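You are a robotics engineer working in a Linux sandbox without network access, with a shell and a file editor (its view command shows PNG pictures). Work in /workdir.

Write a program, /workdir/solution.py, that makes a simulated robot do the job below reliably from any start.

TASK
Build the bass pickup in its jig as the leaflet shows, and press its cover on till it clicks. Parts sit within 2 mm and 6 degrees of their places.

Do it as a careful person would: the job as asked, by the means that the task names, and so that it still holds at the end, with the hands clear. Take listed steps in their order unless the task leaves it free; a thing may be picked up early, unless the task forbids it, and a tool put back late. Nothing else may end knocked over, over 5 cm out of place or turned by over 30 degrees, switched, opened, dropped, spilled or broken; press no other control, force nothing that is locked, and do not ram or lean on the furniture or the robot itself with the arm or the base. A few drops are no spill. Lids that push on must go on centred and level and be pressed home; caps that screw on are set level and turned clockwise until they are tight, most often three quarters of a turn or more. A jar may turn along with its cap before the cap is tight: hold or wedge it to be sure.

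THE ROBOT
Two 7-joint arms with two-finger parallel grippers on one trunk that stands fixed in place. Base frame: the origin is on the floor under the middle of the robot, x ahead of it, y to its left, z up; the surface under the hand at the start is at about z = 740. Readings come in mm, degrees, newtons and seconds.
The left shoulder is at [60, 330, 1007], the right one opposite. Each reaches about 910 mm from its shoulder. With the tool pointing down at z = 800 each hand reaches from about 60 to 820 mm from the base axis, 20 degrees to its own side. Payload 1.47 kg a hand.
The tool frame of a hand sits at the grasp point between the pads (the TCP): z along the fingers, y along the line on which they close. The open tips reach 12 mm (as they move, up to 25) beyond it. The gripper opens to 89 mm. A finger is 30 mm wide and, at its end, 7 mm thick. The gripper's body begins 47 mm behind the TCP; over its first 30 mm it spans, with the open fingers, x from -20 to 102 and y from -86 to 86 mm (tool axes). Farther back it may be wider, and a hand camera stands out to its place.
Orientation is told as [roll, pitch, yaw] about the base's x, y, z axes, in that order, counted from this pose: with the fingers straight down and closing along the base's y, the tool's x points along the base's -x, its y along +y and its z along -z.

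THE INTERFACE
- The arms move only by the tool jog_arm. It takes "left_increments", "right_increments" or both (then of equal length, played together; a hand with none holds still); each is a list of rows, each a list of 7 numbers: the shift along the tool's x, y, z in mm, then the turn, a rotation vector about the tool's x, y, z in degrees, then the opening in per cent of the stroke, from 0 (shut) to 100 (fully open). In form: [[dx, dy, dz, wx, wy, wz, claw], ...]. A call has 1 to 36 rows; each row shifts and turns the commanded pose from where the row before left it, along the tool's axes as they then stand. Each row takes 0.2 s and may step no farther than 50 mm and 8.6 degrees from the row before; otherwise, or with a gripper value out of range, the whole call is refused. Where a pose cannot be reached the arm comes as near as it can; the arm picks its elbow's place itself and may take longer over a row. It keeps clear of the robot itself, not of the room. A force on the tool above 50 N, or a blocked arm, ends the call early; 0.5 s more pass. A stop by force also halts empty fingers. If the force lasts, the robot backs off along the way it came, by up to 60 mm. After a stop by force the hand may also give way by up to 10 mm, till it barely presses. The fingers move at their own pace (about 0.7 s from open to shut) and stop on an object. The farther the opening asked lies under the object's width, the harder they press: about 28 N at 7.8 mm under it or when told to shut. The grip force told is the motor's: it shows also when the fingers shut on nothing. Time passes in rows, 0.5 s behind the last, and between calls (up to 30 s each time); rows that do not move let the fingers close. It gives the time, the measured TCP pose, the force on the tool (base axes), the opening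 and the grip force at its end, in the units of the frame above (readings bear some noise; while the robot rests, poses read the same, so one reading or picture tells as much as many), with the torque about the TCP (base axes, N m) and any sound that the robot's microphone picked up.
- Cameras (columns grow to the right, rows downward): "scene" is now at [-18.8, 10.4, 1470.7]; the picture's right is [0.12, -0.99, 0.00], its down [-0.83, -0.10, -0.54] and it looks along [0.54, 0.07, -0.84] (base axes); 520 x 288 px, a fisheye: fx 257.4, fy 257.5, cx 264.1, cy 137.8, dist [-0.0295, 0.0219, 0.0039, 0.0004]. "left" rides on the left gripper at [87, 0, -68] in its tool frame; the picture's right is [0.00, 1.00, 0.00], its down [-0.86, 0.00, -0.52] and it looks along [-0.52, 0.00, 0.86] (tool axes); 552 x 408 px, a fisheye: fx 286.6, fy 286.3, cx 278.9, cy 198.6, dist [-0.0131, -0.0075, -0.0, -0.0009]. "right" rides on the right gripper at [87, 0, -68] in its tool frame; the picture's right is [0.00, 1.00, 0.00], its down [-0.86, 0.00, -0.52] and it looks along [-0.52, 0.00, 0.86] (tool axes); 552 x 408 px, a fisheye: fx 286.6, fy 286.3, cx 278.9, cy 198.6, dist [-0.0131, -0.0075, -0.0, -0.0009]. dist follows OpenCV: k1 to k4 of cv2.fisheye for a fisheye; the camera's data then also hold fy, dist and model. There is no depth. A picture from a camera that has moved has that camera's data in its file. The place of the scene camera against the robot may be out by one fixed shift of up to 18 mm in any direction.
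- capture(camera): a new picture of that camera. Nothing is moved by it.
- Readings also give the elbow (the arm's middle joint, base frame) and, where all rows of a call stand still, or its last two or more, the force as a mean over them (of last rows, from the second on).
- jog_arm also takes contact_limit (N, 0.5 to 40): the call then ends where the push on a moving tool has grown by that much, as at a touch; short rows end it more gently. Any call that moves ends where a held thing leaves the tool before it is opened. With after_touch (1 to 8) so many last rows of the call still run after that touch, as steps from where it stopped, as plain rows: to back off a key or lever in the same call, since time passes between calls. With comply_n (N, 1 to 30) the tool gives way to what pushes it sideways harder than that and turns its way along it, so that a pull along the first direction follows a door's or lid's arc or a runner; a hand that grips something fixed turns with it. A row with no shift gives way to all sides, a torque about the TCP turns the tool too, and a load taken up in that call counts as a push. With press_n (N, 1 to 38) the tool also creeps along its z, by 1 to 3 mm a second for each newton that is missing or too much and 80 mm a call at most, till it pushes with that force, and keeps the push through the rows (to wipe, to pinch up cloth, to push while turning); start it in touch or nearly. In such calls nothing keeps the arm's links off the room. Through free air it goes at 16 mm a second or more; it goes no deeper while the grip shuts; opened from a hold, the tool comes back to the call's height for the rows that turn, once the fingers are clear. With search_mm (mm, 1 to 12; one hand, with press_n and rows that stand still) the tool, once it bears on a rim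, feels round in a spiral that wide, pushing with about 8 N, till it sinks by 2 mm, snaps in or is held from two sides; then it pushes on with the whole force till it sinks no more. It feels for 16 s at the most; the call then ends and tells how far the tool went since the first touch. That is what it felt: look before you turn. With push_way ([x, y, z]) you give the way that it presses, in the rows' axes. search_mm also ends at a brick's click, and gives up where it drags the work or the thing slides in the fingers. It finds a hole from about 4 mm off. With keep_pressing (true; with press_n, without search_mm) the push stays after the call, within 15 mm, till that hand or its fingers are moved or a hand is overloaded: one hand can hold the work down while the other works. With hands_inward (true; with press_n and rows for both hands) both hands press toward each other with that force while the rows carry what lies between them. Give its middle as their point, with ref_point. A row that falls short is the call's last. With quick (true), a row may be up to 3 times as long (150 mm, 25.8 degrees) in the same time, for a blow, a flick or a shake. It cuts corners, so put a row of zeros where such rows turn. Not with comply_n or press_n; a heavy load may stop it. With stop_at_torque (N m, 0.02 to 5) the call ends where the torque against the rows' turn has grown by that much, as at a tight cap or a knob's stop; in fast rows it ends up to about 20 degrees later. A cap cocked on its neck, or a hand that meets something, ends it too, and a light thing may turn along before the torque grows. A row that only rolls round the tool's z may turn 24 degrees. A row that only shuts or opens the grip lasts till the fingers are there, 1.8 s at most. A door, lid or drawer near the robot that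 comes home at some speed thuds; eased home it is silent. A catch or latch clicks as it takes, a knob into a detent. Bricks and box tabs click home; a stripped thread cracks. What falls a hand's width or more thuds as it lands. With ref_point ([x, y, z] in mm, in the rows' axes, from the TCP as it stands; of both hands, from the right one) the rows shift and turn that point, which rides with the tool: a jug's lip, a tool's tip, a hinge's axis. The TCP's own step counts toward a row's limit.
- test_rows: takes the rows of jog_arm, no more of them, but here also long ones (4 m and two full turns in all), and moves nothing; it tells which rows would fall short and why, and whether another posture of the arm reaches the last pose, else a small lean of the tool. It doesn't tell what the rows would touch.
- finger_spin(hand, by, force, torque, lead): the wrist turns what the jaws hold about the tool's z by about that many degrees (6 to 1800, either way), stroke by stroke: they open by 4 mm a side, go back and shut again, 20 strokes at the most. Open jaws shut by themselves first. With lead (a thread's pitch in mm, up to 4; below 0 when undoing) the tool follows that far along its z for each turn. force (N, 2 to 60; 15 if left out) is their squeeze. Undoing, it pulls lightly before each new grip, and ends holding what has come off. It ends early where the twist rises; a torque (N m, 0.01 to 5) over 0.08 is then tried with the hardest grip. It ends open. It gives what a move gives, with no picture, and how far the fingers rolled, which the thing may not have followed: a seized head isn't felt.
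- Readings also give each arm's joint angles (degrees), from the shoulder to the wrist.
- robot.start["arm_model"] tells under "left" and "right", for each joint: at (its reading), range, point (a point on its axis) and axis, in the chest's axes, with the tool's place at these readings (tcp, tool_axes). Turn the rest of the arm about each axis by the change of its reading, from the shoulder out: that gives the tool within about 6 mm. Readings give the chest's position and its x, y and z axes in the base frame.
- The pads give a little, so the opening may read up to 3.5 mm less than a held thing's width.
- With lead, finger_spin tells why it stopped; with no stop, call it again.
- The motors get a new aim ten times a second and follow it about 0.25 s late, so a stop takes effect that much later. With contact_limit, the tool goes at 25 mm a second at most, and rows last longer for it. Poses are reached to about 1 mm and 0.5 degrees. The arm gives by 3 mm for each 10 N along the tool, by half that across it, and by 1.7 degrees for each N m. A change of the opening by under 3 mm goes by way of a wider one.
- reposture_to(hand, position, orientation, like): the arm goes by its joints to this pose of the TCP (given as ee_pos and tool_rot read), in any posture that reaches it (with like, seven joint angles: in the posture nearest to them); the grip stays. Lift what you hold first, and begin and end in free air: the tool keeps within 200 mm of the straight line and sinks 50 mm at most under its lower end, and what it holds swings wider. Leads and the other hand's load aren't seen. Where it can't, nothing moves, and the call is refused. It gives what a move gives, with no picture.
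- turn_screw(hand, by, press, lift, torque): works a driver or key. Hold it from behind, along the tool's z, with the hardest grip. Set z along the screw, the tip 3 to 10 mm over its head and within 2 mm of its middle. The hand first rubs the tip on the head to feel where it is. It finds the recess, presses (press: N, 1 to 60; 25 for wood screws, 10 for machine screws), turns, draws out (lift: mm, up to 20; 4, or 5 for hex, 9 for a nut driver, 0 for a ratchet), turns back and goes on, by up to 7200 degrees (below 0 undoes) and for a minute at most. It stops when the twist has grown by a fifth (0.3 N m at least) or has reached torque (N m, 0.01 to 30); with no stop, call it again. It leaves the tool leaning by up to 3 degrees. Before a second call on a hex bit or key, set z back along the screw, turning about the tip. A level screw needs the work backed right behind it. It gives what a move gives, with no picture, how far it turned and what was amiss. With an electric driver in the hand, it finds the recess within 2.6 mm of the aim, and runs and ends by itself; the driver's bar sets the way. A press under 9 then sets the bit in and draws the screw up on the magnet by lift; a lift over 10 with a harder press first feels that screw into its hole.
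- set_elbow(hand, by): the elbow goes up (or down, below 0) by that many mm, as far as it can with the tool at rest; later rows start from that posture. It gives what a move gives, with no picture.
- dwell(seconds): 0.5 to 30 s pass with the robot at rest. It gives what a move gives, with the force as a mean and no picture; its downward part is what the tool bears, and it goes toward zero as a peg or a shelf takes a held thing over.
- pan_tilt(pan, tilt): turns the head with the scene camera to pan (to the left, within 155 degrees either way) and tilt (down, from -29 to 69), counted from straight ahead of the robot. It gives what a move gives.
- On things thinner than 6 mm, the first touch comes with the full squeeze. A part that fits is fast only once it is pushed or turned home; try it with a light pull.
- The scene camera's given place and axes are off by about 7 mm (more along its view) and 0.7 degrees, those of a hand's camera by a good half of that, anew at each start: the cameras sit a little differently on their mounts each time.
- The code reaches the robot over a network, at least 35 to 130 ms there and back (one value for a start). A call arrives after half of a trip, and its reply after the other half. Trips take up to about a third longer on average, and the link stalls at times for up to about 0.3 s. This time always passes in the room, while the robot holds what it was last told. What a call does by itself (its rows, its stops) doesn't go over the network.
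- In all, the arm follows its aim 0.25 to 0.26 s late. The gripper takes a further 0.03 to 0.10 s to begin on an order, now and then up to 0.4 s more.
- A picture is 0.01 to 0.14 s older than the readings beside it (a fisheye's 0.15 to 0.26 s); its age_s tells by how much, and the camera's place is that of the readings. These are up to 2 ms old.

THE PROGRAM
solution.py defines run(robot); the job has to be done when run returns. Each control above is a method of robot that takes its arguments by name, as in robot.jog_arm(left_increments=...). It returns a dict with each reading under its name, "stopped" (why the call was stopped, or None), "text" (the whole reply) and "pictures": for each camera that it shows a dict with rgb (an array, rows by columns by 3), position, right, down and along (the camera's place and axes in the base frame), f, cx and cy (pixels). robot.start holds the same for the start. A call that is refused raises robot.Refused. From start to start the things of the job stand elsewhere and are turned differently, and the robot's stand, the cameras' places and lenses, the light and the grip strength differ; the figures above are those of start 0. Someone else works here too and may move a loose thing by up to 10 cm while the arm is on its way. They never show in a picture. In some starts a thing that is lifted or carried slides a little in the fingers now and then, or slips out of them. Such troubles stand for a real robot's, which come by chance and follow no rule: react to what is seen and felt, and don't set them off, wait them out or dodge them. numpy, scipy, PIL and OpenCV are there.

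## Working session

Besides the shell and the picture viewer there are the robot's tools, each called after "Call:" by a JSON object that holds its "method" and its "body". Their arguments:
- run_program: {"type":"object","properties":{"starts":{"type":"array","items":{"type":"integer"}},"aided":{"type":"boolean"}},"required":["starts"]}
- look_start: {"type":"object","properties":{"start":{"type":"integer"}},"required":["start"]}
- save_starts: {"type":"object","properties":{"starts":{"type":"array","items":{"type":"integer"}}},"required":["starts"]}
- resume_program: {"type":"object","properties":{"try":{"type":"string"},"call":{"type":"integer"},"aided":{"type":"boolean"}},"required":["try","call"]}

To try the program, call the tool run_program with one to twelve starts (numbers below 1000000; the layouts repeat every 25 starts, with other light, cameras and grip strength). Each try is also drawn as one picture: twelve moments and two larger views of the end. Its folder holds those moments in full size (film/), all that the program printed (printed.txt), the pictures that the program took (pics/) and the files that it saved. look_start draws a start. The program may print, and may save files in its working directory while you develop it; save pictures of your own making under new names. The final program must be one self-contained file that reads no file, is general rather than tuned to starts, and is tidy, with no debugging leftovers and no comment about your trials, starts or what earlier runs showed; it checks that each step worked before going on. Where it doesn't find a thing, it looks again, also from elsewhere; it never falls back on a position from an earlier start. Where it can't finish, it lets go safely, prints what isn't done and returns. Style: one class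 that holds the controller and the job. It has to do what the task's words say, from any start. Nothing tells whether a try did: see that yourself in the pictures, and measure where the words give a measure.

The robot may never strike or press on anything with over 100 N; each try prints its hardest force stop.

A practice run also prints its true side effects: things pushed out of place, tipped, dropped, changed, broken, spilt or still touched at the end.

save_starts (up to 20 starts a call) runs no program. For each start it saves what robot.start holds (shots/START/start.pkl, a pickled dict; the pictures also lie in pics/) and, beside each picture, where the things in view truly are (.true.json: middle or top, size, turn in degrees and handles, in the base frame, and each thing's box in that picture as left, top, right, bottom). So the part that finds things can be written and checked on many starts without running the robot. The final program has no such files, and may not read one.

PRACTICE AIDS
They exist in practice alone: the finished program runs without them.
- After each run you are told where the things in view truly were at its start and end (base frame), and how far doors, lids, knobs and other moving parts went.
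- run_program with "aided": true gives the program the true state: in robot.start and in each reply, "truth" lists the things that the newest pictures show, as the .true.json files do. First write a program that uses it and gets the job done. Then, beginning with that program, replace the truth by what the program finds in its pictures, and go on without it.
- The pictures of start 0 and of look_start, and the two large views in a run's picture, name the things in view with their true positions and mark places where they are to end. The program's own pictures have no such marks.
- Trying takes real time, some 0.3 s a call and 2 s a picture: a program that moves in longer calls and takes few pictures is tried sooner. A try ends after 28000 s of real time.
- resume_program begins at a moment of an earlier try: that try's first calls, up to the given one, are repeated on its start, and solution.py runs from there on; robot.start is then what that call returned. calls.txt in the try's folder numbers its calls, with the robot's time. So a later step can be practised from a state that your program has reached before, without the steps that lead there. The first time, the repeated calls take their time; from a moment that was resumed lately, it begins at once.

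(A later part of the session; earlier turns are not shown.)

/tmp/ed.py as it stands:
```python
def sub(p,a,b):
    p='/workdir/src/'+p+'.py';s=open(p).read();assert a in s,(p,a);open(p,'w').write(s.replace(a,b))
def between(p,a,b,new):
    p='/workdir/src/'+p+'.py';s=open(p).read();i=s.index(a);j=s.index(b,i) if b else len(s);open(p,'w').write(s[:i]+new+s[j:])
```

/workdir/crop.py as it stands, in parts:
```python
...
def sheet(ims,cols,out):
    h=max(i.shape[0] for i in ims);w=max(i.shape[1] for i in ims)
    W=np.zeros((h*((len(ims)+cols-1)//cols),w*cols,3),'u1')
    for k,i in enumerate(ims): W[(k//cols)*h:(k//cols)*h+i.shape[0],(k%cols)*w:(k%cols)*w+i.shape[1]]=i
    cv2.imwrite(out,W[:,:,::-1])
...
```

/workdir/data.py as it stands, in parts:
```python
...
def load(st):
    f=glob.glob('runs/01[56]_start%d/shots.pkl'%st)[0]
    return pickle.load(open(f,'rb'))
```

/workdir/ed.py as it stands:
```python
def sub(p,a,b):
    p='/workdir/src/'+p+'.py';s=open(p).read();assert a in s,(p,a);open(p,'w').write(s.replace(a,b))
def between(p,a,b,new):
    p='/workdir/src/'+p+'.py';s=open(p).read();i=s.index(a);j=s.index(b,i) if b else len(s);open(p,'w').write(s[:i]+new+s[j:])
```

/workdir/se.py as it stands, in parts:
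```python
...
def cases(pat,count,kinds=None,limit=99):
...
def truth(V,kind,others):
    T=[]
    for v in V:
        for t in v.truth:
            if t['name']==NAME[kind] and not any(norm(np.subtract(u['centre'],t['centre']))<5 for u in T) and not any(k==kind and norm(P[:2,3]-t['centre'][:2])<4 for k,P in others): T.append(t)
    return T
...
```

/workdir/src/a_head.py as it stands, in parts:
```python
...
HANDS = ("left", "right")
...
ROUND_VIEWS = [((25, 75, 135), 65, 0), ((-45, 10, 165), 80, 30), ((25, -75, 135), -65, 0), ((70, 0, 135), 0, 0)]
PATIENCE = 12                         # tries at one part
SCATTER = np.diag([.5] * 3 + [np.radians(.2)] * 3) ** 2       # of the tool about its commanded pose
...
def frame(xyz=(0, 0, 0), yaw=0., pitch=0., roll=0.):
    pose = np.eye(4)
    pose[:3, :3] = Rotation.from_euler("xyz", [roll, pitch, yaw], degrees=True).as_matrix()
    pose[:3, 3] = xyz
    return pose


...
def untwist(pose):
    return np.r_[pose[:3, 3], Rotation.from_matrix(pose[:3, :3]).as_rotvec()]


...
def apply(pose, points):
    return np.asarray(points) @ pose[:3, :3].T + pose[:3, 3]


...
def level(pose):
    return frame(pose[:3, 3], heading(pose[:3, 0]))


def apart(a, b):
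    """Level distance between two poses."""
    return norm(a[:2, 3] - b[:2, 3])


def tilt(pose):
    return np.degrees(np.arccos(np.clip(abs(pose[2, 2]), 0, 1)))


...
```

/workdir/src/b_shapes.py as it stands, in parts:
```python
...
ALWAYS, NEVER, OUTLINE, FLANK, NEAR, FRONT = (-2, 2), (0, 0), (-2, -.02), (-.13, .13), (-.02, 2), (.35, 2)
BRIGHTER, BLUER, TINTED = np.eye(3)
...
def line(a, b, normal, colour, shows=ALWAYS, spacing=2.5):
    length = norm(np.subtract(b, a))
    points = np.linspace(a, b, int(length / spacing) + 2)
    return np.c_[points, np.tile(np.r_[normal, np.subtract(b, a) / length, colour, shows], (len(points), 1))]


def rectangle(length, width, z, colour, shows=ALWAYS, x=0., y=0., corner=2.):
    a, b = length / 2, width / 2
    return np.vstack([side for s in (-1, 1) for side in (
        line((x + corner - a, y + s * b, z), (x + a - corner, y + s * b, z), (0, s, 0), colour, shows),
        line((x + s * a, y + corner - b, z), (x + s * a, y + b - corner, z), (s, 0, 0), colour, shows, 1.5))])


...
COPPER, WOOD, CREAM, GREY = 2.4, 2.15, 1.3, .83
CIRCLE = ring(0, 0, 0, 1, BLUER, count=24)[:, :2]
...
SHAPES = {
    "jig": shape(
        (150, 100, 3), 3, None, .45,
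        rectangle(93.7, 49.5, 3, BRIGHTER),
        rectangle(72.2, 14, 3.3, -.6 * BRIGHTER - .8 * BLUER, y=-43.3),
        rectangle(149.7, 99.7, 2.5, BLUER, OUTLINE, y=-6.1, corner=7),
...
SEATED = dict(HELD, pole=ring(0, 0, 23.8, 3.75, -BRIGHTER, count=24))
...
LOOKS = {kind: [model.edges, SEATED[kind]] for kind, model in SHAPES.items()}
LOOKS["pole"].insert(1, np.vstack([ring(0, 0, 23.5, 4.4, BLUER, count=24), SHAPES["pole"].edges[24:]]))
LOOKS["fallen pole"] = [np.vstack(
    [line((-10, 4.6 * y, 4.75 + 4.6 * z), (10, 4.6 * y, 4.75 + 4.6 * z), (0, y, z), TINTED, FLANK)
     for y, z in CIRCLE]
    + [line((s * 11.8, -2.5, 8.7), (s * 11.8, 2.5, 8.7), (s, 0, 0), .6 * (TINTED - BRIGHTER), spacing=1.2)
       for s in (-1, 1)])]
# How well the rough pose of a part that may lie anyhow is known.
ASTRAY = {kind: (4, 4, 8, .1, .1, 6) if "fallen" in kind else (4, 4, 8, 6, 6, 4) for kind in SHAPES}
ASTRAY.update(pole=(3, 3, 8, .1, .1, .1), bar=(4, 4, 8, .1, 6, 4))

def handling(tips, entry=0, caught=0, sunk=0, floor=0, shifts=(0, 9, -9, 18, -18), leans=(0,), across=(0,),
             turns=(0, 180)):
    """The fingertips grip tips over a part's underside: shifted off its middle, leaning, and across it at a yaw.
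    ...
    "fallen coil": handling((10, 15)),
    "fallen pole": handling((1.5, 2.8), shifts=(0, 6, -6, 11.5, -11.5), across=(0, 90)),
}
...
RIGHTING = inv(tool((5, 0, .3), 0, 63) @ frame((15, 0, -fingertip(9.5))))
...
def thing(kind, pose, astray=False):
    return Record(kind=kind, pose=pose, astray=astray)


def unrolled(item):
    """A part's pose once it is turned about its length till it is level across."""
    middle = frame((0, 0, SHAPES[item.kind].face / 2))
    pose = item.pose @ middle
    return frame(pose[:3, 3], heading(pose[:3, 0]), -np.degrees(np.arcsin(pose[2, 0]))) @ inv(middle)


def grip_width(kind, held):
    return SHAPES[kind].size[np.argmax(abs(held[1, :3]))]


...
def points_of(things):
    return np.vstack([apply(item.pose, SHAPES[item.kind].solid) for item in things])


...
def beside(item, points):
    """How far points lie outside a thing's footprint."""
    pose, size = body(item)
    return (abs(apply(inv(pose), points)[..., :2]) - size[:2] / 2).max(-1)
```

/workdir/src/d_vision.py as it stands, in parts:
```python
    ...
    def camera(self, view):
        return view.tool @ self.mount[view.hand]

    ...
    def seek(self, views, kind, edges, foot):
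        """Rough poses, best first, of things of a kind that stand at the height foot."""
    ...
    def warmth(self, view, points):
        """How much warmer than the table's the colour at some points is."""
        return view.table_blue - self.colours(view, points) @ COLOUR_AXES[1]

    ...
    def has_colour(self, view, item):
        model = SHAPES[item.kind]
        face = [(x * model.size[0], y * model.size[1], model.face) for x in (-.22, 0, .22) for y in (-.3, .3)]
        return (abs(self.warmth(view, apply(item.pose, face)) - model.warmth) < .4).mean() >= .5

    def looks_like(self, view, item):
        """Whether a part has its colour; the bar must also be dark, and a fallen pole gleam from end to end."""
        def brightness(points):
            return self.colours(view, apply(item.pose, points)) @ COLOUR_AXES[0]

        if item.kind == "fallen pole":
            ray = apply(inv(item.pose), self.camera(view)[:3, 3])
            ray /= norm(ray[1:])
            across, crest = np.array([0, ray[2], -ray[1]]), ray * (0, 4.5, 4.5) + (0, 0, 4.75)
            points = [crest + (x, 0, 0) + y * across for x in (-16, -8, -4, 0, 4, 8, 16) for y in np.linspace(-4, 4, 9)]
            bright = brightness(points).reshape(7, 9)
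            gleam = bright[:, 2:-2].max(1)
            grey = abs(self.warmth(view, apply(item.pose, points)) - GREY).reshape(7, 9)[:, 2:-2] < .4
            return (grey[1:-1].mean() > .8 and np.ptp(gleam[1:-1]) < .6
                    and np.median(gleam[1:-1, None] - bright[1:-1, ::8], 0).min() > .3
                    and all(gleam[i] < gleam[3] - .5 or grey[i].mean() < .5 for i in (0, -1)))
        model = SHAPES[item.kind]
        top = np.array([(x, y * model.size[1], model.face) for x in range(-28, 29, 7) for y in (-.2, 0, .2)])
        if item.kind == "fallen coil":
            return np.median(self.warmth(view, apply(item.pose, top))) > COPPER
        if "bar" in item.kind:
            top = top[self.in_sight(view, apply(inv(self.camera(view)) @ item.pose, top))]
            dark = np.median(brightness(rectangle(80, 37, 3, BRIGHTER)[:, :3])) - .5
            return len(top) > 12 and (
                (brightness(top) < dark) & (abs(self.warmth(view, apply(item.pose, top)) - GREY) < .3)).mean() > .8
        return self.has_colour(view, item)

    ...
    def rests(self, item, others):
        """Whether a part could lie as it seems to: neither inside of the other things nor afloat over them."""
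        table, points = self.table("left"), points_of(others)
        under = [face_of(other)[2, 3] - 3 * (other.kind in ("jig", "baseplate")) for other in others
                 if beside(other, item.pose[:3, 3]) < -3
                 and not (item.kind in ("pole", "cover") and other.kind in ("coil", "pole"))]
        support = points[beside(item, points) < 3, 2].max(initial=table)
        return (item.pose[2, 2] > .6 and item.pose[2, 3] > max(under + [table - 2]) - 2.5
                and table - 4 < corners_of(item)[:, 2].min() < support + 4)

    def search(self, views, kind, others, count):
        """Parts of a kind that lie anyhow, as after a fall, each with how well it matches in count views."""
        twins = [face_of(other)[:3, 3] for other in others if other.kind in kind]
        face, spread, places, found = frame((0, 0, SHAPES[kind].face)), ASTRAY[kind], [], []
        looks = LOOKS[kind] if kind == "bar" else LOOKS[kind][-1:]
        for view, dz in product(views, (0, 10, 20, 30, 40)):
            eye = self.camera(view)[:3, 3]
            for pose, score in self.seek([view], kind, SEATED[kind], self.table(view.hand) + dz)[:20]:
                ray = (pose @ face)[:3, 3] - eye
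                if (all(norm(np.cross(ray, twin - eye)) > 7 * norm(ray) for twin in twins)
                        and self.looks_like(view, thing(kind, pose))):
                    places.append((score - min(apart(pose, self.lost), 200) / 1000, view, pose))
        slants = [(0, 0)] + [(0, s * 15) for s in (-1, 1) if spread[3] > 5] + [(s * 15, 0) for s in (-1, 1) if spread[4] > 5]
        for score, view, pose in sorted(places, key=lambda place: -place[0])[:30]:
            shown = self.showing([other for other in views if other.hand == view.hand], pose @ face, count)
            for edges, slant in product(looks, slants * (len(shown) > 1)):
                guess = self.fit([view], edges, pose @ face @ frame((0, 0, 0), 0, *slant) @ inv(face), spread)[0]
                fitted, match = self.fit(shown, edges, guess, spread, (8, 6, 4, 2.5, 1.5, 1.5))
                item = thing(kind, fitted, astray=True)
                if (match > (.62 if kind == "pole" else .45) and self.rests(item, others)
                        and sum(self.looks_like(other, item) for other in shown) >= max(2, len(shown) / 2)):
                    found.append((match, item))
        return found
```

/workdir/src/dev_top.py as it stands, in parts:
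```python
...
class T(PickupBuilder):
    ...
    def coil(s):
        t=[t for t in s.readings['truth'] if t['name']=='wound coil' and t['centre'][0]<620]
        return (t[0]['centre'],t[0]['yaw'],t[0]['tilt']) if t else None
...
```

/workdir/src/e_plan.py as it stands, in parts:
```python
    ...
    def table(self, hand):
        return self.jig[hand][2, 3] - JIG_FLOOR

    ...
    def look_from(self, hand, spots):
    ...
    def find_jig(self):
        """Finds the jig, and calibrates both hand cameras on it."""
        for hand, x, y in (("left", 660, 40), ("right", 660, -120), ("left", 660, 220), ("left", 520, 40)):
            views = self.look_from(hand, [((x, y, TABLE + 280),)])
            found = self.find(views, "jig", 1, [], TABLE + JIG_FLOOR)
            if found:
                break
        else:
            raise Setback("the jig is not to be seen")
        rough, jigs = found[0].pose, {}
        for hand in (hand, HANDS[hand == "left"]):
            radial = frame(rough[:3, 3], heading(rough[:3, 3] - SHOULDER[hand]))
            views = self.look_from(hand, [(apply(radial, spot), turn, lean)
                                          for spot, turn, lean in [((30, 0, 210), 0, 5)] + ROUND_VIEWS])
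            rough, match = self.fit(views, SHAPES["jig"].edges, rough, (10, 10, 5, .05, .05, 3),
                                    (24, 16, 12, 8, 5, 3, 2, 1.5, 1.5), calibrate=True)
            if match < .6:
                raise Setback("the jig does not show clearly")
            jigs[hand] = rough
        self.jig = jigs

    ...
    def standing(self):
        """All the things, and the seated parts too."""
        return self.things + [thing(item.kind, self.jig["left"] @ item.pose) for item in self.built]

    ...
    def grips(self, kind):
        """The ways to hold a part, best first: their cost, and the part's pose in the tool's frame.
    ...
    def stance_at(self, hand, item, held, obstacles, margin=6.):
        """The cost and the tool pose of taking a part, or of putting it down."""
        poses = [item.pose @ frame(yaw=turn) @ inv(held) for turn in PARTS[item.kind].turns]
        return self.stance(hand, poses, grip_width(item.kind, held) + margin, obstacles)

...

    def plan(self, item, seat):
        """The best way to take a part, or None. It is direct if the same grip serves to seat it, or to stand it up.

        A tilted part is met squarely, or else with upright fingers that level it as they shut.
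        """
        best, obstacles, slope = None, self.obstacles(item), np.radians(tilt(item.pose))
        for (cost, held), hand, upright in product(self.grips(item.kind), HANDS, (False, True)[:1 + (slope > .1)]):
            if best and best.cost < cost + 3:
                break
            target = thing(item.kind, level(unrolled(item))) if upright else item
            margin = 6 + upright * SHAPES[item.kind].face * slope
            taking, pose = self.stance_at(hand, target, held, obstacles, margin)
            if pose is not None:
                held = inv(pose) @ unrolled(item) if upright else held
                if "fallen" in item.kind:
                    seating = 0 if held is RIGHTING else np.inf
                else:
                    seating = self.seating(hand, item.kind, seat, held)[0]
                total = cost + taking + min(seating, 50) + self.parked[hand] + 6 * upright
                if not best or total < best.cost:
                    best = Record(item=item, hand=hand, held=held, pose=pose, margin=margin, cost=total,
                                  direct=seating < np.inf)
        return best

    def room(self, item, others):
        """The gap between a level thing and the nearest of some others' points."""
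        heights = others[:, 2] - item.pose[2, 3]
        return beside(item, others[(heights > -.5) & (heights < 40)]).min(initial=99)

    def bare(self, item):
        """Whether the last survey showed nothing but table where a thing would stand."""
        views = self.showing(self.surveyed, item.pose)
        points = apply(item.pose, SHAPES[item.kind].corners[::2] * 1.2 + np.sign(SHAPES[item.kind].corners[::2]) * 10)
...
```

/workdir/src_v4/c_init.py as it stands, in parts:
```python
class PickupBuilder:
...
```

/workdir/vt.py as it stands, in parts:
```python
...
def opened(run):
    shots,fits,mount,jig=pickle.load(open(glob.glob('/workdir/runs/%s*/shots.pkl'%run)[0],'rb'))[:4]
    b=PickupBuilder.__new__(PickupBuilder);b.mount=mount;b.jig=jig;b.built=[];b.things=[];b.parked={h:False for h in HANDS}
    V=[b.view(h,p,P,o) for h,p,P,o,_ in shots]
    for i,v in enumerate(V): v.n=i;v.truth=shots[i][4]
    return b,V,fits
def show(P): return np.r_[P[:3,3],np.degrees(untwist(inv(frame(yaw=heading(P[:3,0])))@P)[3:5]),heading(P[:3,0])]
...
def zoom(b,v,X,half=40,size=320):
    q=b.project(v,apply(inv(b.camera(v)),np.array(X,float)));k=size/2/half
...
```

```bash
cd /workdir; cat src/dev_run.py src/dev_drop.py; cat se.py t7.py vt.py; nproc; free -g
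```

```text
import pickle, time, traceback
np.set_printoptions(precision=2,suppress=True,linewidth=220)
NAME=dict(holder='pole holder',cover='pickup cover',baseplate='pickup baseplate',rest='magnet rest',coil='wound coil',pole='pole piece',bar='ferrite bar',leaflet='leaflet')
def six(P): return np.r_[P[:3,3],np.degrees(untwist(inv(frame(yaw=heading(P[:3,0])))@P)[3:5]),heading(P[:3,0])]
def txt(a):
    if isinstance(a,np.ndarray) and a.shape==(4,4): return str(six(a))
    if isinstance(a,Record): return '<'+' '.join('%s=%s'%(k,txt(v)) for k,v in vars(a).items() if k not in('lens','light'))+'>'
    if isinstance(a,(list,tuple)): return '['+', '.join(txt(v) for v in a)+']' if len(a)<20 else '[%d]'%len(a)
    if isinstance(a,np.ndarray): return str(a) if a.size<13 else 'arr%s'%(a.shape,)
    if isinstance(a,float): return '%.2f'%a
    return str(a)
class Dev(PickupBuilder):
    def say(s,*a): s.logf.write('%6.1f '%s.readings['time']+' '.join(txt(v) for v in a)+'\n');s.logf.flush()
    def __init__(s,robot):
        s.logf=open('log.txt','w');s.shots=[];s.fits=[];s.quiet=0;s.seen=[];s.strays=[]
        super().__init__(robot);s.first=[t for t in robot.start.get('truth') or [] if t['name'] in NAME.values()]
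    def call(s,control,**k):
        o=super().call(control,**k)
        if (o.get('stopped') and 'as much as was asked' not in o['stopped']) or o.get('heard') or any('out of reach' in q for q in o):
            s.say('  !!',control,o.get('stopped'),o.get('heard'),[(q,o[q]) for q in o if 'out of reach' in q],*[(h,o[h+'_ee_pos'],o[h+'_opening']) for h in HANDS if not s.parked[h]])
        s.watch(control,o)
        return o
    def watch(s,control,o):
        T=o.get('truth') or [];held=None
        if s.load and s.claw[s.load.hand]==0:
            P=s.pose(s.load.hand);want=apply(P@s.load.pose,(0,0,SHAPES[s.load.kind].size[2]/2))
            c=[t for t in T if t['name']==NAME[s.load.kind.split()[-1]]]
            if c:
                held=min(c,key=lambda t:norm(want-t['centre']));rel=apply(inv(P),held['centre'])
                key=getattr(s.load,'rel',None)
                if key is None: s.load.rel=rel
                elif norm(rel-key)>1.6: s.say('  ~~ SLID',s.load.kind,rel-key,held['centre'],'tilt',held['tilt'],'open',s.opening(s.load.hand),control);s.load.rel=rel
        for t in T:
            if t is held or t['name'] not in NAME.values(): continue
            same=[u for u in s.seen if u['name']==t['name'] and norm(np.subtract(u['centre'],t['centre']))<1.8]
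            if not same:
                s.seen.append(t)
                if s.things and not any(NAME.get(i.kind)==t['name'] and norm(i.pose[:2,3]-t['centre'][:2])<2.5 for i in s.things) and t['name']!='leaflet' and not(norm(s.jig['left'][:2,3]-t['centre'][:2])<40 and t['tilt']<3):
                    s.say('  ~~ NEW',t['name'],t['centre'],t['yaw'],t['tilt'],control,*[s.pose(h)[:3,3] for h in HANDS if not s.parked[h]])
    def set_fingers(s,hand,opening):
        super().set_fingers(hand,opening)
        if opening==0: s.say('    shut',s.opening(hand),s.readings[hand+'_gripper_force'])
    def look(s,hand):
        s.call("dwell",seconds=.5);o=s.robot.capture(camera=hand)
        v=s.view(hand,o['pictures'][hand],s.pose(hand),s.opening(hand));v.n=len(s.shots)
        s.truth=o.get('truth') or []
        s.shots.append((hand,v.lens,v.tool,v.opening,s.truth));return v
    def fit(s,views,edges,guess,spread,*a,**k):
        P,q=super().fit(views,edges,guess,spread,*a,**k)
        if not s.quiet and sum(f[1]==[v.n for v in views] for f in s.fits[-3:])<3:
            name=[n+':'+kk for n,d in (('T',{x:m.edges for x,m in SHAPES.items()}),('H',HELD),('S',SEATED),('D',{'pole':LOOKS['pole'][1]})) for kk,e in d.items() if e is edges] or ['?:?']
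            near=[t for t in s.truth if t['name']==NAME.get(name[0].split(':')[1].split()[-1]) and norm(np.subtract(t['centre'][:2],P[:2,3]))<12]
            s.say('    fit',name[0],[v.n for v in views],P,'q',q,'d',six(inv(guess)@P),*[(t['centre'][:2],t['foot_top_z'][0],t['yaw'],t['tilt']) for t in near[:1]])
            s.fits.append((name[0],[v.n for v in views],guess,P,q))
        return P,q
    def find(s,*a,**k):
        s.quiet+=1
        try: r=super().find(*a,**k)
        finally: s.quiet-=1
        s.say('  find',a[1],a[2],[np.round(six(i.pose)[[0,1,5]]) for i in r]);return r
    def feel(s,hand,goal,*a,**k):
        r=super().feel(hand,goal,*a,**k)
        s.say('    feel',r,'at',s.pose(hand)[:3,3],'miss',s.pose(hand)[:3,3]-goal[:3,3],'F',s.readings[hand+'_wrist_force']);return r
    def identify(s,*a):
        r=super().identify(*a)
        for t in s.first:
            if not any(NAME.get(i.kind)==t['name'] and norm(i.pose[:2,3]-t['centre'][:2])<5 for i in r) and t['name']!='leaflet': s.say('  ~~ GONE',t['name'],t['centre'])
        s.first=[];return r
    def search(s,views,kind,others,count):
        s.quiet+=1;t=time.time()
        try: r=super().search(views,kind,others,count)
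        finally: s.quiet-=1
        s.strays.append((kind,[v.n for v in views],[(o.kind,o.pose) for o in others],count,s.lost))
        s.say('  search',kind,[v.n for v in views][:3],'t',round(time.time()-t),*[x for m,i in sorted(r,key=lambda e:-e[0])[:1] for x in (m,i.pose)]);return r
def logged(name):
    f=getattr(PickupBuilder,name)
    def g(s,*a,**k):
        if name!='see_load': s.say(name,*a)
        try: r=f(s,*a,**k)
        except Setback as e: s.say('SETBACK in',name,e);raise
        if name=='see_load': s.say(' -> load',s.load.pose)
        if r is not None: s.say(' ->',name,r)
        return r
    setattr(Dev,name,g)
for n in 'survey take see_load insert inspect press_cover drag put_down find_stray push_home slide'.split():
    if hasattr(PickupBuilder,n): logged(n)
def run(robot):
    b=Dev(robot);t=time.time()
    try: b.run()
    except Exception as e:
        b.say(traceback.format_exc());print('EXC',repr(e))
    print('built',len(b.built),'robot time',b.readings['time'],'real',round(time.time()-t))
    pickle.dump((b.shots,b.fits,b.mount,b.jig,b.strays),open('shots.pkl','wb'))
import os
class Drop(Dev):
    """opens the fingers in mid-carry"""
    def __init__(s,robot,which,stop):
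        super().__init__(robot);s.which=dict(which);s.stop=stop;s.left=None;s.blind=False
        s.rng=np.random.default_rng(int(abs(robot.start['left_ee_pos'][0]*1000+robot.start['right_ee_pos'][1]*77+robot.start['pictures']['scene']['position'][0]*1e4))+SEED)
    def take(s,plan):
        s.left=None;super().take(plan);n=len(s.built)
        if s.which.get(n,0)>0 and 'fallen' not in plan.item.kind: s.which[n]-=1;s.left=int(s.rng.integers(*ROWS))
    def find_stray(s,kind):
        r=super().find_stray(kind);s.blind=not r;return r
    def step(s):
        if len(s.built)>=s.stop or s.tries>9 or s.blind: raise StopIteration
        super().step()
    def call(s,control,**k):
        if control=='jog_arm' and s.load and s.left is not None and s.claw[s.load.hand]==0:
            key=s.load.hand+'_increments';rows=k[key]
            if 'contact_limit' in k: s.left=0
            if s.left<len(rows):
                w=(grip_width(s.load.kind,s.load.pose)+5)/.885;i=s.left;s.left=None;z=[0.]*6
                rows=rows[:i]+[r[:6]+[w] for r in (rows[i:i+2]*('contact_limit' not in k)+[z]*3)[:3]]
                super().call(control,**{key:rows[:36]});h=s.load.hand;load,s.load=s.load,None
                s.say('  ~~ INJECT',load.kind,'row',i,s.pose(h)[:3,3])
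                o=super().call(control,**{key:[[0,0,-8,0,0,0,w]]+[z+[0]]*5});s.load=load;o['stopped']='injected';return o
            s.left-=len(rows)
        return super().call(control,**k)
def run(robot):
    b=Drop(robot,WHICH,STOP);t=time.time()
    try: b.run()
    except StopIteration: pass
    except Exception as e:
        b.say(traceback.format_exc());print('EXC',repr(e))
    print('built',len(b.built),'robot time',b.readings['time'],'real',round(time.time()-t))
    pickle.dump((b.shots,b.fits,b.mount,b.jig,b.strays),open('shots.pkl','wb'))
from vt import *
from multiprocessing import Pool
def cases(pat,count,kinds=None,limit=99):
    out=[]
    for d in sorted(glob.glob('/workdir/runs/%s*'%pat)):
        run=d.split('/')[-1];st=pickle.load(open(d+'/shots.pkl','rb'))[4];seen=set();n={}
        for kind,ids,others,c,lost in st:
            k=kind.split()[-1]
            if (c==count or c>2<count) and (not kinds or k in kinds) and ids and (k,ids[0]) not in seen:
                seen.add((k,ids[0]));n[k]=n.get(k,0)+1
                if n[k]<=limit: out.append((run,k,ids,others,c,lost))
    return out
C={}
def truth(V,kind,others):
    T=[]
    for v in V:
        for t in v.truth:
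            if t['name']==NAME[kind] and not any(norm(np.subtract(u['centre'],t['centre']))<5 for u in T) and not any(k==kind and norm(P[:2,3]-t['centre'][:2])<4 for k,P in others): T.append(t)
    return T
def one(c):
    run,kind,ids,others,count,lost=c
    if run not in C: C.clear();C[run]=opened(run)
    b,V,F=C[run];b.lost=lost;VV=[V[i] for i in ids];O=[thing(k,P) for k,P in others];t0=time.time()
    r=sorted([e for f in PARTS if kind in f for e in b.search(VV,f,O,count)],key=lambda e:-e[0]);u=[]
    for m,i in r:
        if all(apart(i.pose,j.pose)>4 for _,j in u): u.append((m,i))
    T=truth(VV,kind,others);s='%s %s v%d %ds T%s'%(run,kind,ids[0],time.time()-t0,[[int(x) for x in t['centre']+[t['yaw'],t['tilt']]] for t in T])
    for m,i in u[:2]:
        c=apply(i.pose,(0,0,SHAPES[i.kind].size[2]/2));d=min([norm(c-t['centre']) for t in T]+[99])
        s+=' | %s %.2f %s'%('OK%.1f'%d if d<4 else 'BAD',m,'' if d<1.5 else i.kind[0]+str(np.round(np.r_[c,show(i.pose)[3:]]).astype(int).tolist()))
    return s
if __name__=='__main__':
    cs=cases(sys.argv[1],int(sys.argv[2]),sys.argv[3].split(','),int(sys.argv[4]))
    cv2.setNumThreads(1)
    with Pool(2) as p:
        for s in p.imap(one,cs,chunksize=max(1,len(cs)//8)): print(s,flush=True)
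import pickle,glob,sys,numpy as np,re
np.set_printoptions(precision=1,suppress=True,linewidth=200)
for d in sorted(glob.glob('runs/024*')+glob.glob('runs/035*'),key=lambda d:(d[-2:],d)):
    if not glob.glob('runs/035_start'+d[-2:]): continue
    j=pickle.load(open(d+'/shots.pkl','rb'))[3]
    L=open(d+'/log.txt').read()
    q=re.findall(r'fit T:jig.* q ([\d.]+)',L)
    print(d[5:],*[j[h][:3,3] for h in('left','right')],q)
import time,sys,pickle,glob
def build(files,extra=''):
    src=''.join(open('/workdir/src/'+f+'.py').read() for f in files)+extra
    g={};open('/workdir/built','w').write(src);exec(compile(src,'/workdir/built','exec'),g);return g
G=build(['a_head','b_shapes','c_init','c_motion','d_vision','e_plan','f_job']);globals().update(G)
np.set_printoptions(precision=2,suppress=True,linewidth=200)
from crop import sheet
def opened(run):
    shots,fits,mount,jig=pickle.load(open(glob.glob('/workdir/runs/%s*/shots.pkl'%run)[0],'rb'))[:4]
    b=PickupBuilder.__new__(PickupBuilder);b.mount=mount;b.jig=jig;b.built=[];b.things=[];b.parked={h:False for h in HANDS}
    V=[b.view(h,p,P,o) for h,p,P,o,_ in shots]
    for i,v in enumerate(V): v.n=i;v.truth=shots[i][4]
    return b,V,fits
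def show(P): return np.r_[P[:3,3],np.degrees(untwist(inv(frame(yaw=heading(P[:3,0])))@P)[3:5]),heading(P[:3,0])]
def raw(v): return (255*v.light**.4).astype('u1')[::-1,::-1].copy()
def overlay(b,v,edges,P,size=(540,400),reach=1.5,pad=12,dots=True):
    own,pts,sl,off=b.trace(v,edges,P,reach)
    if not len(pts): return np.zeros((size[1],size[0],3),'u1')
    q=b.project(v,pts);lo=q.min(0)-pad;hi=q.max(0)+pad;k=min(size[0]/(hi-lo)[0],size[1]/(hi-lo)[1])
    im=cv2.warpAffine((255*v.light**.35).astype('u1'),np.array([[k,0,-lo[0]*k],[0,k,-lo[1]*k]]),size,flags=cv2.INTER_CUBIC)
    if dots:
      for a,d in zip(q,off): cv2.circle(im,tuple(np.round((a-lo)*k*4).astype(int)),5,(0,255,0) if abs(d)<.6 else (255,0,0) if np.isfinite(d) else (0,0,255),-1,cv2.LINE_AA,2)
    return im[::-1,::-1].copy()
def zoom(b,v,X,half=40,size=320):
    q=b.project(v,apply(inv(b.camera(v)),np.array(X,float)));k=size/2/half
    return cv2.warpAffine((255*v.light**.35).astype('u1'),np.array([[k,0,-(q[0]-half)*k],[0,k,-(q[1]-half)*k]]),(size,size),flags=cv2.INTER_CUBIC)[::-1,::-1].copy()
NAME=dict(holder='pole holder',cover='pickup cover',baseplate='pickup baseplate',rest='magnet rest',coil='wound coil',pole='pole piece',bar='ferrite bar',leaflet='leaflet')
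def surveys(run):
    """the view lists of each survey of a run, with the merged truth"""
    b,V,F=opened(run);out=[];i=0
    issv=[abs(b.camera(v)[2,3]-b.jig['left'][2,3]-240)<5 for v in V]
    while i<len(V):
        if issv[i]:
            j=i
            while j<len(V) and j<i+8 and issv[j]: j+=1
            T=[]
            for v in V[i:j][::-1]:
                for t in v.truth:
                    if not any(u['name']==t['name'] and norm(np.subtract(u['centre'],t['centre']))<6 for u in T): T.append(t)
            if j-i>5: out.append((V[i:j],T))
            i=j
        else: i+=1
    return b,out
2
               total        used        free      shared  buff/cache   available
Mem:               3           0           2           0           1           3
Swap:              0           0           0
```

```bash
cd /workdir; python3 - <<'E'
from ed import *
sub('a_head','''PATIENCE = 12''','''JIG_VIEWS = [((30, 0, 210), 0, 5), ROUND_VIEWS[0], ((-40, 0, 170), 0, 35), *ROUND_VIEWS[2:]]
PATIENCE = 12''')
sub('e_plan','''            views = self.look_from(hand, [(apply(radial, spot), turn, lean)
                                          for spot, turn, lean in [((30, 0, 210), 0, 5)] + ROUND_VIEWS])
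''','''            views = self.look_from(hand, [(apply(radial, spot), turn, lean) for spot, turn, lean in JIG_VIEWS])
''')
E
cat > t8.py <<'E'
from se import *
ims=[]
for run in ('035_start53','035_start54','035_start56'):
    c=[c for c in cases(run,4,['pole'],9)]
    b,V,F=opened(run)
    for run,kind,ids,others,count,lost in c[::-1]:
        VV=[V[i] for i in ids];T=truth(VV,kind,others)
        T=[t for t in T if t['centre'][2]>775]
        if T:
            print(run,ids,[(t['centre'],t['yaw'],t['tilt']) for t in T])
            ims+=[zoom(b,v,T[0]['centre'],55,300) for v in VV];break
sheet(ims,4,'v/a.png')
E
OMP_NUM_THREADS=1 python3 t8.py
```

```text
035_start53 [88, 89, 90, 91] [([636.0, -27.0, 785.0], 1.0, 90)]
035_start54 [68, 69, 70, 71] [([687.0, 9.0, 785.0], 180.0, 90)]
035_start56 [73, 74, 75, 76] [([637.0, 26.0, 785.0], -113.0, 63)]
```

View /workdir/v/a.png

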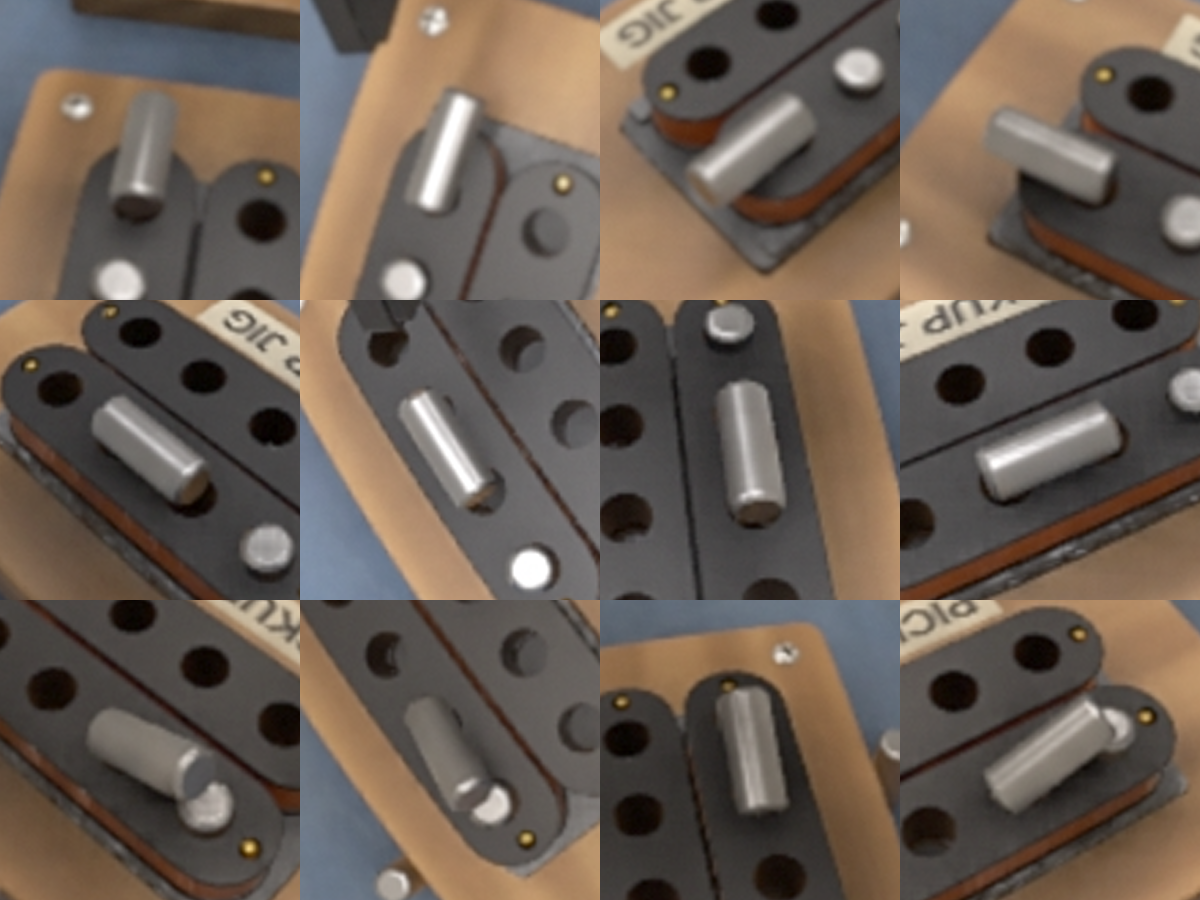

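```bash
cd /workdir; python3 - <<'E'
from ed import *
between('b_shapes','LOOKS["fallen pole"] = [','# How well the rough pose of a part that may','''LOOKS["fallen pole"] = [np.vstack(
    [line((-10, 4.6 * y, 4.75 + 4.6 * z), (10, 4.6 * y, 4.75 + 4.6 * z), (0, y, z), colour, FLANK) for y, z in CIRCLE]
    + [line((s * 11.8, -2.5, 8.7), (s * 11.8, 2.5, 8.7), (s, 0, 0), .6 * (TINTED - BRIGHTER), spacing=1.2)
       for s in (-1, 1)]) for colour in (TINTED, .4 * TINTED - BRIGHTER)]
# The outlines by which a part that may lie anyhow is sought: a fallen pole gleams, or is bright on a coil.
HINTS = {kind: [edges] for kind, edges in SEATED.items()}
HINTS["fallen pole"].append(rectangle(24, 9.5, 5, .4 * TINTED - BRIGHTER, corner=1))
''')
sub('b_shapes','''ASTRAY.update(pole=(3, 3, 8, .1, .1, .1), bar=(4, 4, 8, .1, 6, 4))''','''ASTRAY.update({"pole": (3, 3, 8, .1, .1, .1), "bar": (4, 4, 8, .1, 6, 4), "fallen pole": (4, 4, 8, .1, 6, 6)})''')
sub('d_vision','''        looks = LOOKS[kind] if kind == "bar" else LOOKS[kind][-1:]
        for view, dz in product(views, (0, 10, 20, 30, 40)):
            eye = self.camera(view)[:3, 3]
            for pose, score in self.seek([view], kind, SEATED[kind], self.table(view.hand) + dz)[:20]:''','''        looks = LOOKS[kind] if kind in ("bar", "fallen pole") else LOOKS[kind][-1:]
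        for view, dz, hint in product(views, (0, 10, 20, 30, 40), HINTS[kind]):
            eye = self.camera(view)[:3, 3]
            for pose, score in self.seek([view], kind, hint, self.table(view.hand) + dz)[:20]:''')
between('d_vision','            points = [crest + (x, 0, 0)','        model = SHAPES[item.kind]\n        top =','''            points = [crest + (x, 0, 0) + y * across
                      for x in (-16, -8, -4, 0, 4, 8, 16) for y in (-7, -4, -2, -1, 0, 1, 2, 4, 7)]
            bright = brightness(points).reshape(7, 9)
            gleam, sides = bright[:, 2:-2].max(1), np.c_[bright[:, :2].min(1), bright[:, -2:].min(1)]
            grey = abs(self.warmth(view, apply(item.pose, points)) - GREY).reshape(7, 9)[:, 2:-2] < .4
            return (grey[1:-1].mean() > .8 and np.ptp(gleam[1:-1]) < .6
                    and np.median((gleam[:, None] - sides)[1:-1], 0).min() > .3
                    and all(gleam[i] < gleam[3] - .5 or grey[i].mean() < .5 for i in (0, -1)))
''')
sub('d_vision','''other.kind in ("coil", "pole"))]''','''other.kind in ("bar", "coil", "pole"))]''')
E
time OMP_NUM_THREADS=1 timeout 570 python3 se.py '035_start5[346]' 4 pole 3
```

```text
035_start53 pole v58 16s T[[637, 20, 773, 148, 0]] | OK1.5 0.80 
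035_start53 pole v88 35s T[[636, -27, 785, 1, 90]] | OK1.0 0.56 
035_start54 pole v68 39s T[[687, 9, 785, 180, 90]] | OK0.8 0.72 
035_start56 pole v73 25s T[[637, 26, 785, -113, 63]] | OK0.8 0.74  | OK3.8 0.50 f[639, 23, 787, 1, -4, 98]
real	1m5.736s
user	2m0.289s
sys	0m1.661s
```

```bash
cd /workdir; python3 lg.py 035_start51; grep -n -A40 'INJECT cover' runs/035_start51/log.txt | grep -v 'fit T\|  find ' | cut -c1-220 | head -40; ls shots | tr '\n' ' '
```

```text
== 035_start51 new basep(517,133,751,-106,0) 144 !the baseplate is no longer where it was SEATED 
  403 DROP pole found pole(665,-57,780,0,0,0) SEATED 
  615 DROP pole new piece(689,-92,774,-131,0) found pole(689,-92,762,0,0,0) SEATED new piece(683,-89,775,-42,20) 
  834 DROP pole found pole(683,-85,762,0,0,0) drag new piece(686,-104,767,21,90) found fallen pole(686,-104,762,0,0,110) put_down new piece(576,49,745,45,90) put_down 1192 !! jog_arm None None [[left hand out of reach, approached as far as the arm can, row 16 (row 16: joint 1 at it 1192 !left hand out of reach, approached as far as the arm can 1196 !! jog_arm None None [[left hand out of reach, approached as far as the arm can, row 1 (row 1: joint 1 at its  1196 !! jog_arm None None [[left hand out of reach, approached as far as the arm can, row 1 (row 1: joint 1 at its  put_down new piece(664,-10,773,56,180) SEATED new piece(690,-109,767,131,90) 
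  1346 DROP pole new piece(702,-142,745,69,90) found fallen pole(703,-142,740,0,0,160) drag new piece(712,-130,745,-158,90) found fallen pole(713,-130,740,0,0,111) drag new piece(720,-129,745,-171,90) found fallen pole(720,-128,740,0,0,98) put_down new piece(575,51,745,44,90) put_down 1958 !! jog_arm None None [[left hand out of reach, approached as far as the arm can, row 17 (row 17: joint 1 at it 1958 !left hand out of reach, approached as far as the arm can 1961 !! jog_arm None None [[left hand out of reach, approached as far as the arm can, row 1 (row 1: joint 1 at its  1962 !! jog_arm None None [[left hand out of reach, approached as far as the arm can, row 1 (row 1: joint 1 at its  put_down new piece(664,-68,773,-3,180) SEATED 
  2074 DROP cover new cover(670,-38,781,90,20) found cover(674,-38,771,-20,0,90) drag new cover(676,-32,781,89,10) found cover(676,-34,772,0,10,89) drag new piece(664,-12,773,55,180) found NOTHING
424:2074.4   ~~ INJECT cover row 16 [675.5 -39.  825. ]
425-2076.6   ~~ NEW pickup cover [670.00, -38.00, 781.00] 90.00 20 jog_arm [675.8 -39.1 833.1]
426-2076.6 SETBACK in insert the cover slipped out of the fingers
427-2081.4 survey
436-2146.2 find_stray cover
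437-2186.3   search cover [283, 284, 285] t 50 0.92 [673.88 -38.46 771.   -20.15  -0.03  90.18]
438-2186.3  -> find_stray [<kind=cover pose=[673.88 -38.46 771.   -20.15  -0.03  90.18] astray=True>]
439-2186.3 drag <kind=cover pose=[673.88 -38.46 771.   -20.15  -0.03  90.18] astray=True> [-0.49  0.45  5.    0.    0.   -0.07]
440-2186.3 slide <kind=cover pose=[673.88 -38.46 771.   -20.15  -0.03  90.18] astray=True> [[658.25  50.17 761.84   0.     0.    90.18]]
443-2227.2     feel True at [668.2 -38.5 819.9] miss [ 0.65 -0.21 12.26] F [-0.50, -0.10, 1.20]
444-2236.1   ~~ NEW pickup cover [669.00, -23.00, 801.00] 83.00 36 jog_arm [654.9  31.4 801.1]
445-2238.9   ~~ NEW pickup cover [676.00, -32.00, 781.00] 89.00 10 jog_arm [650.4  50.8 780.9]
446-2241.6  -> slide right
447-2241.6 survey
456-2306.2 find_stray cover
457-2344.3   search cover [305, 306, 307] t 52 0.86 [675.91 -33.75 771.5    0.4    9.97  89.02]
458-2344.3  -> find_stray [<kind=cover pose=[675.91 -33.75 771.5    0.4    9.97  89.02] astray=True>]
459-2344.3 drag <kind=cover pose=[675.91 -33.75 771.5    0.4    9.97  89.02] astray=True> [-0.49  0.45  5.    0.    0.   -0.07]
460-2344.3 slide <kind=cover pose=[675.91 -33.75 771.5    0.4    9.97  89.02] astray=True> [[ 660.28 -122.38  762.92    0.      0.     89.02]]
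463-2385.6     feel True at [676.8 -29.7 816.7] miss [0.46 0.33 7.76] F [-0.20, 0.40, 0.20]
464-2394.6   !! jog_arm None snap [] [right, [663.70, -97.70, 806.60], 0.00]
0 1 10 11 2 3 4 5 6 7 8 9 
```

```bash
cd /workdir; ls runs | sed 's/_start.*//' | sort | uniq -c | tail -14 | tr '\n' ' '; (OMP_NUM_THREADS=1 timeout 560 python3 se.py '035_start5[01257]' 4 pole 5; OMP_NUM_THREADS=1 timeout 300 python3 se.py '035_start51' 4 cover 5) 2>&1 | cut -c1-200
```

```text
      9 022       2 023      12 024       6 025       6 026       6 027       5 028       4 029       1 030       1 031       1 032       1 033       1 034       8 035 035_start50 pole v67 38s T[[688, 121, 767, 175, 90]] | OK0.6 0.69 
035_start50 pole v101 40s T[[690, 125, 767, -8, 90]] | OK1.4 0.68  | OK3.6 0.46 f[690, 126, 764, 2, -19, 79]
035_start50 pole v144 15s T[[663, 70, 773, -8, 0]] | OK0.5 0.69 
035_start50 pole v173 31s T[[738, 103, 745, -58, 90]] | OK0.5 0.62 
035_start50 pole v193 30s T[[738, 103, 745, -58, 90]] | OK1.0 0.67 
035_start51 pole v67 19s T[[665, -57, 792, 142, 0]] | OK1.1 0.90 
035_start51 pole v97 18s T[[689, -92, 774, -131, 0]] | OK0.9 0.78 
035_start51 pole v128 14s T[[683, -89, 775, -42, 20]] | BAD 0.71 p[683, -85, 774, 0, 0, 0]
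035_start51 pole v150 40s T[[686, -104, 767, 21, 90]] | OK0.6 0.71 
035_start51 pole v193 27s T[[702, -142, 745, 69, 90]] | OK0.9 0.74 
035_start52 pole v57 16s T[[588, 99, 792, 27, 0]]
035_start52 pole v61 16s T[[588, 99, 792, 27, 0]] | OK1.1 0.75 
035_start52 pole v90 37s T[[573, -41, 745, 49, 90]] | OK1.2 0.66 
035_start52 pole v94 39s T[[573, -41, 745, 49, 90]] | OK1.0 0.66 
035_start52 pole v115 37s T[[587, -28, 745, -138, 90]] | OK1.2 0.69 
035_start55 pole v99 17s T[[637, 111, 774, 37, 0]] | OK1.0 0.98 
035_start55 pole v130 30s T[[639, 117, 768, -169, 95]] | OK1.1 0.69 
035_start55 pole v134 36s T[[639, 117, 768, -169, 95]] | OK1.0 0.73 
035_start55 pole v160 16s T[[525, 1, 752, -69, 0]] | OK1.2 0.74 
035_start55 pole v190 15s T[[656, -130, 766, 31, 0]] | OK1.6 0.81 p[656, -131, 765, 0, 0, 0]
035_start51 cover v283 52s T[[670, -38, 781, 90, 20]] | OK0.9 0.92  | BAD 0.61 c[670, -58, 780, -20, 0, 90]
035_start51 cover v305 52s T[[676, -32, 781, 89, 10]] | OK0.3 0.86  | BAD 0.56 c[676, -13, 778, 1, 10, 89]
035_start51 cover v327 50s T[[675, -40, 773, 90, 0]] | OK0.4 0.85  | BAD 0.55 c[675, -59, 773, 0, 0, 90]
```

```bash
cd /workdir; ls shots/0; python3 -c "
import json,glob
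for f in glob.glob('shots/0/**/*.true.json',recursive=True):
    d=json.load(open(f)); d=d if isinstance(d,list) else d
    print(f, str(d)[:500])
    break
"; cat t5.py | head -40
```

```text
pics
start.pkl
shots/0/pics/000_scene.true.json {'time_s': 0.0, 'things': [{'name': 'pickup baseplate', 'centre': [588.0, 239.0, 750.0], 'size': [92.0, 48.0, 21.0], 'yaw': -102.0, 'tilt': 0, 'foot_top_z': [740.0, 761.0], 'box': [207, 93, 235, 109]}, {'name': 'ferrite bar', 'centre': [541.0, 103.0, 757.0], 'size': [68.0, 11.0, 6.0], 'yaw': -96.0, 'tilt': 0, 'foot_top_z': [754.0, 760.0], 'box': [245, 108, 264, 114]}, {'name': 'wound coil', 'centre': [603.0, 36.0, 746.0], 'size': [86.0, 22.0, 13.0], 'yaw': -95.0, 'tilt': 0, 'foot_top_z': [740.0,
from vt import *
b,V,F=opened('028_start32');st=pickle.load(open('runs/028_start32/shots.pkl','rb'))[4]
kind,ids,others,c,lost=[s for s in st if s[0]=='bar'][0];b.things=[thing(k,P) for k,P in others];b.tries=1;b.chance=np.random.default_rng(0)
for x,y in ((506,96),(496,160)):
  it=thing('bar',frame((x,y,740.1),95),True);ob=b.obstacles(it)
  for cost,held in b.grips('bar'):
    w=grip_width('bar',held);P=it.pose@inv(held)
    print(x,round(cost,1),w,held[:3,3],round(b.clearance(P,w+6,ob),1),round(b.lowest(P,w+6),1),[b.in_reach(h,it.pose@frame(yaw=t)@inv(held)) for h in HANDS for t in (0,180)])
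```

```bash
cd /workdir; cat > mc.py <<'E'
from vt import *
from multiprocessing import Pool
import collections
def world(run):
    shots,fits,mount,jig,st=pickle.load(open('runs/%s/shots.pkl'%run,'rb'))
    b=PickupBuilder.__new__(PickupBuilder);b.mount=mount;b.jig=jig;b.parked={h:False for h in HANDS};b.tries=1;b.chance=np.random.default_rng(0);b.load=None
    others=[s for s in st if 'pole' in s[0]][0][2];b.things=[];b.built=[]
    for k,P in others:
        if k!='jig' and apart(P,jig['left'])<45: b.built.append(thing(k,inv(jig['left'])@P))
        else: b.things.append(thing(k,P))
    return b
def sample(b,rng,where):
    J=b.jig['left'];S=b.standing();T=b.table('left')
    while 1:
        yaw=rng.uniform(0,180)
        if where=='wall': z=T;xy=J[:2,3]+rng.uniform(-110,110,2)
        if where=='margin': z=T+22;xy=J[:2,3]+rng.uniform(-70,70,2)
        if where=='top': z=T+40;xy=J[:2,3]+rng.uniform(-40,40,2)
        if where=='table': z=T;xy=J[:2,3]+rng.uniform((-200,-300),(60,300))
        it=thing('fallen pole',frame((*xy,z),yaw),True)
        pts=points_of([o for o in S if o.kind!='leaflet']);pts=pts[pts[:,2]>z+2]
        gap=beside(it,pts).min(initial=99)
        jig=S[[o.kind for o in S].index('jig')]
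        if gap<0: continue
        if where in('wall','table') and (min(beside(o,it.pose[:3,3]) for o in S)<0): continue
        if where=='wall' and beside(it,points_of([jig])).min()>2: continue
        if where=='table' and gap>10: continue
        if where=='margin' and (beside(jig,it.pose[:3,3])>-2 or beside(b.standing()[len(b.things)],it.pose[:3,3])<0 or gap>6): continue
        if where=='top' and min(beside(o,it.pose[:3,3]) for o in S if o.kind=='coil')>-2: continue
        return it
def one(a):
    run,where=a;b=world(run);rng=np.random.default_rng(1);seat=frame((9.5,11.5,2));out=[]
    for i in range(N):
        it=sample(b,rng,where);b.things.append(it);t=time.time();p=b.plan(it,seat);b.things.pop()
        rel=show(inv(b.jig['left'])@it.pose)
        out.append((where,p is not None,p is not None and p.direct,run,np.round(rel[[0,1,5]]).tolist(),round(b.jig['left'][0,3]),time.time()-t))
    return out
N=25
if __name__=='__main__':
    runs=['035_start%d'%i for i in (50,51,52,53,54,55,56)]
    with Pool(2) as p: R=sum(p.map(one,[(r,w) for r in runs for w in('wall','margin','top','table')]),[])
    for w in('wall','margin','top','table'):
        r=[x for x in R if x[0]==w];print(w,'plan %.2f direct %.2f t %.2f'%tuple(np.mean([[x[1],x[2],x[6]] for x in r],0)),[(x[5],*map(int,x[4])) for x in r if not x[1]][::3][:12])
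E
time OMP_NUM_THREADS=1 python3 mc.py
```

```text
wall plan 0.39 direct 0.02 t 0.07 [(675, 84, 27, -103), (675, 86, -12, 110), (675, 43, -65, 166), (675, 36, -65, -157), (675, -27, -63, -170), (675, 84, 27, -103), (675, 43, -65, 166), (675, 36, -65, -156), (675, -26, -63, -170), (675, 16, -63, 173), (575, 84, 27, -103), (575, 86, -12, 110)]
margin plan 0.70 direct 0.03 t 0.08 [(675, 28, 40, 149), (675, -58, 14, -134), (675, 57, -20, 111), (675, 57, -5, 110), (675, 28, 40, 149), (675, 35, 40, 142), (675, 54, 17, -103), (575, -47, -34, -163), (575, 57, -5, 111), (625, -24, 41, -98), (625, 57, -4, 111), (675, 40, 38, 134)]
top plan 0.99 direct 0.07 t 0.08 [(675, -2, 15, -157)]
table plan 0.82 direct 0.13 t 0.07 [(675, 91, 46, -154), (675, 102, -22, 164), (575, 22, -92, 129), (575, 221, -50, -170), (625, 221, -49, -169), (675, 90, 46, -154), (675, 102, -21, 164), (625, 280, -42, -153), (625, 277, -40, 121), (625, 95, -9, 109), (625, 103, -20, 165)]
real	0m51.672s
user	1m27.624s
sys	0m3.627s
```

```bash
cd /workdir; python3 - <<'E'
from ed import *
sub('b_shapes','''"fallen pole": handling((1.5, 2.8), shifts=(0, 6, -6, 11.5, -11.5), across=(0, 90)),''','''"fallen pole": handling((1.5, 2.8), shifts=(0, 6, -6, 11.5, -11.5, 14.5, -14.5, 19, -19), leans=(0, 12, 24),
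                            across=(0, 90)),''')
between('e_plan','    def plan(self, item, seat):','    def room(','''    def plan(self, item, seat):
        """The best way to take a part, or None. It is direct if the same grip serves to seat it, or to stand it up.

        The fingers meet a part squarely, or else level or turn it as they shut.
        """
        best, obstacles, targets = None, self.obstacles(item), [item.pose]
        if tilt(item.pose) > 6:
            targets.append(level(unrolled(item)))
        if item.kind == "fallen pole":
            targets += [item.pose @ frame(yaw=skew) for skew in (-8, 8, -16, 16, -28, 28)]
        for (cost, held), hand, target in product(self.grips(item.kind), HANDS, targets):
            if best and best.cost < cost + 3:
                break
            skew = inv(target) @ item.pose
            extra = 2 * abs(apply(held @ skew, SHAPES[item.kind].corners)[:, 1]).max() - grip_width(item.kind, held)
            margin, angle = 6 + max(extra, 0), np.degrees(norm(untwist(skew)[3:]))
            if angle > 1 and (held is RIGHTING or angle > 20 and item.kind == "fallen pole" and abs(held[1, 0]) > .5):
                continue
            taking, pose = self.stance_at(hand, thing(item.kind, target), held, obstacles, margin)
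            if pose is not None:
                if "fallen" in item.kind:
                    seating = 0 if held is RIGHTING else np.inf
                else:
                    held = inv(pose) @ unrolled(item) if angle > 1 else held
                    seating = self.seating(hand, item.kind, seat, held)[0]
                total = cost + taking + min(seating, 50) + self.parked[hand] + min(angle / 2, 6) + angle / 10
                if not best or total < best.cost:
                    best = Record(item=item, hand=hand, held=held, pose=pose, margin=margin, cost=total,
                                  direct=seating < np.inf)
        return best

''')
E
sed -i 's/^N=25/N=15/' mc.py; time OMP_NUM_THREADS=1 python3 mc.py
```

```text
Still running in the background as job /tmp/bash_jobs.1000/8cdf10f70b9d (pid 8536).
```

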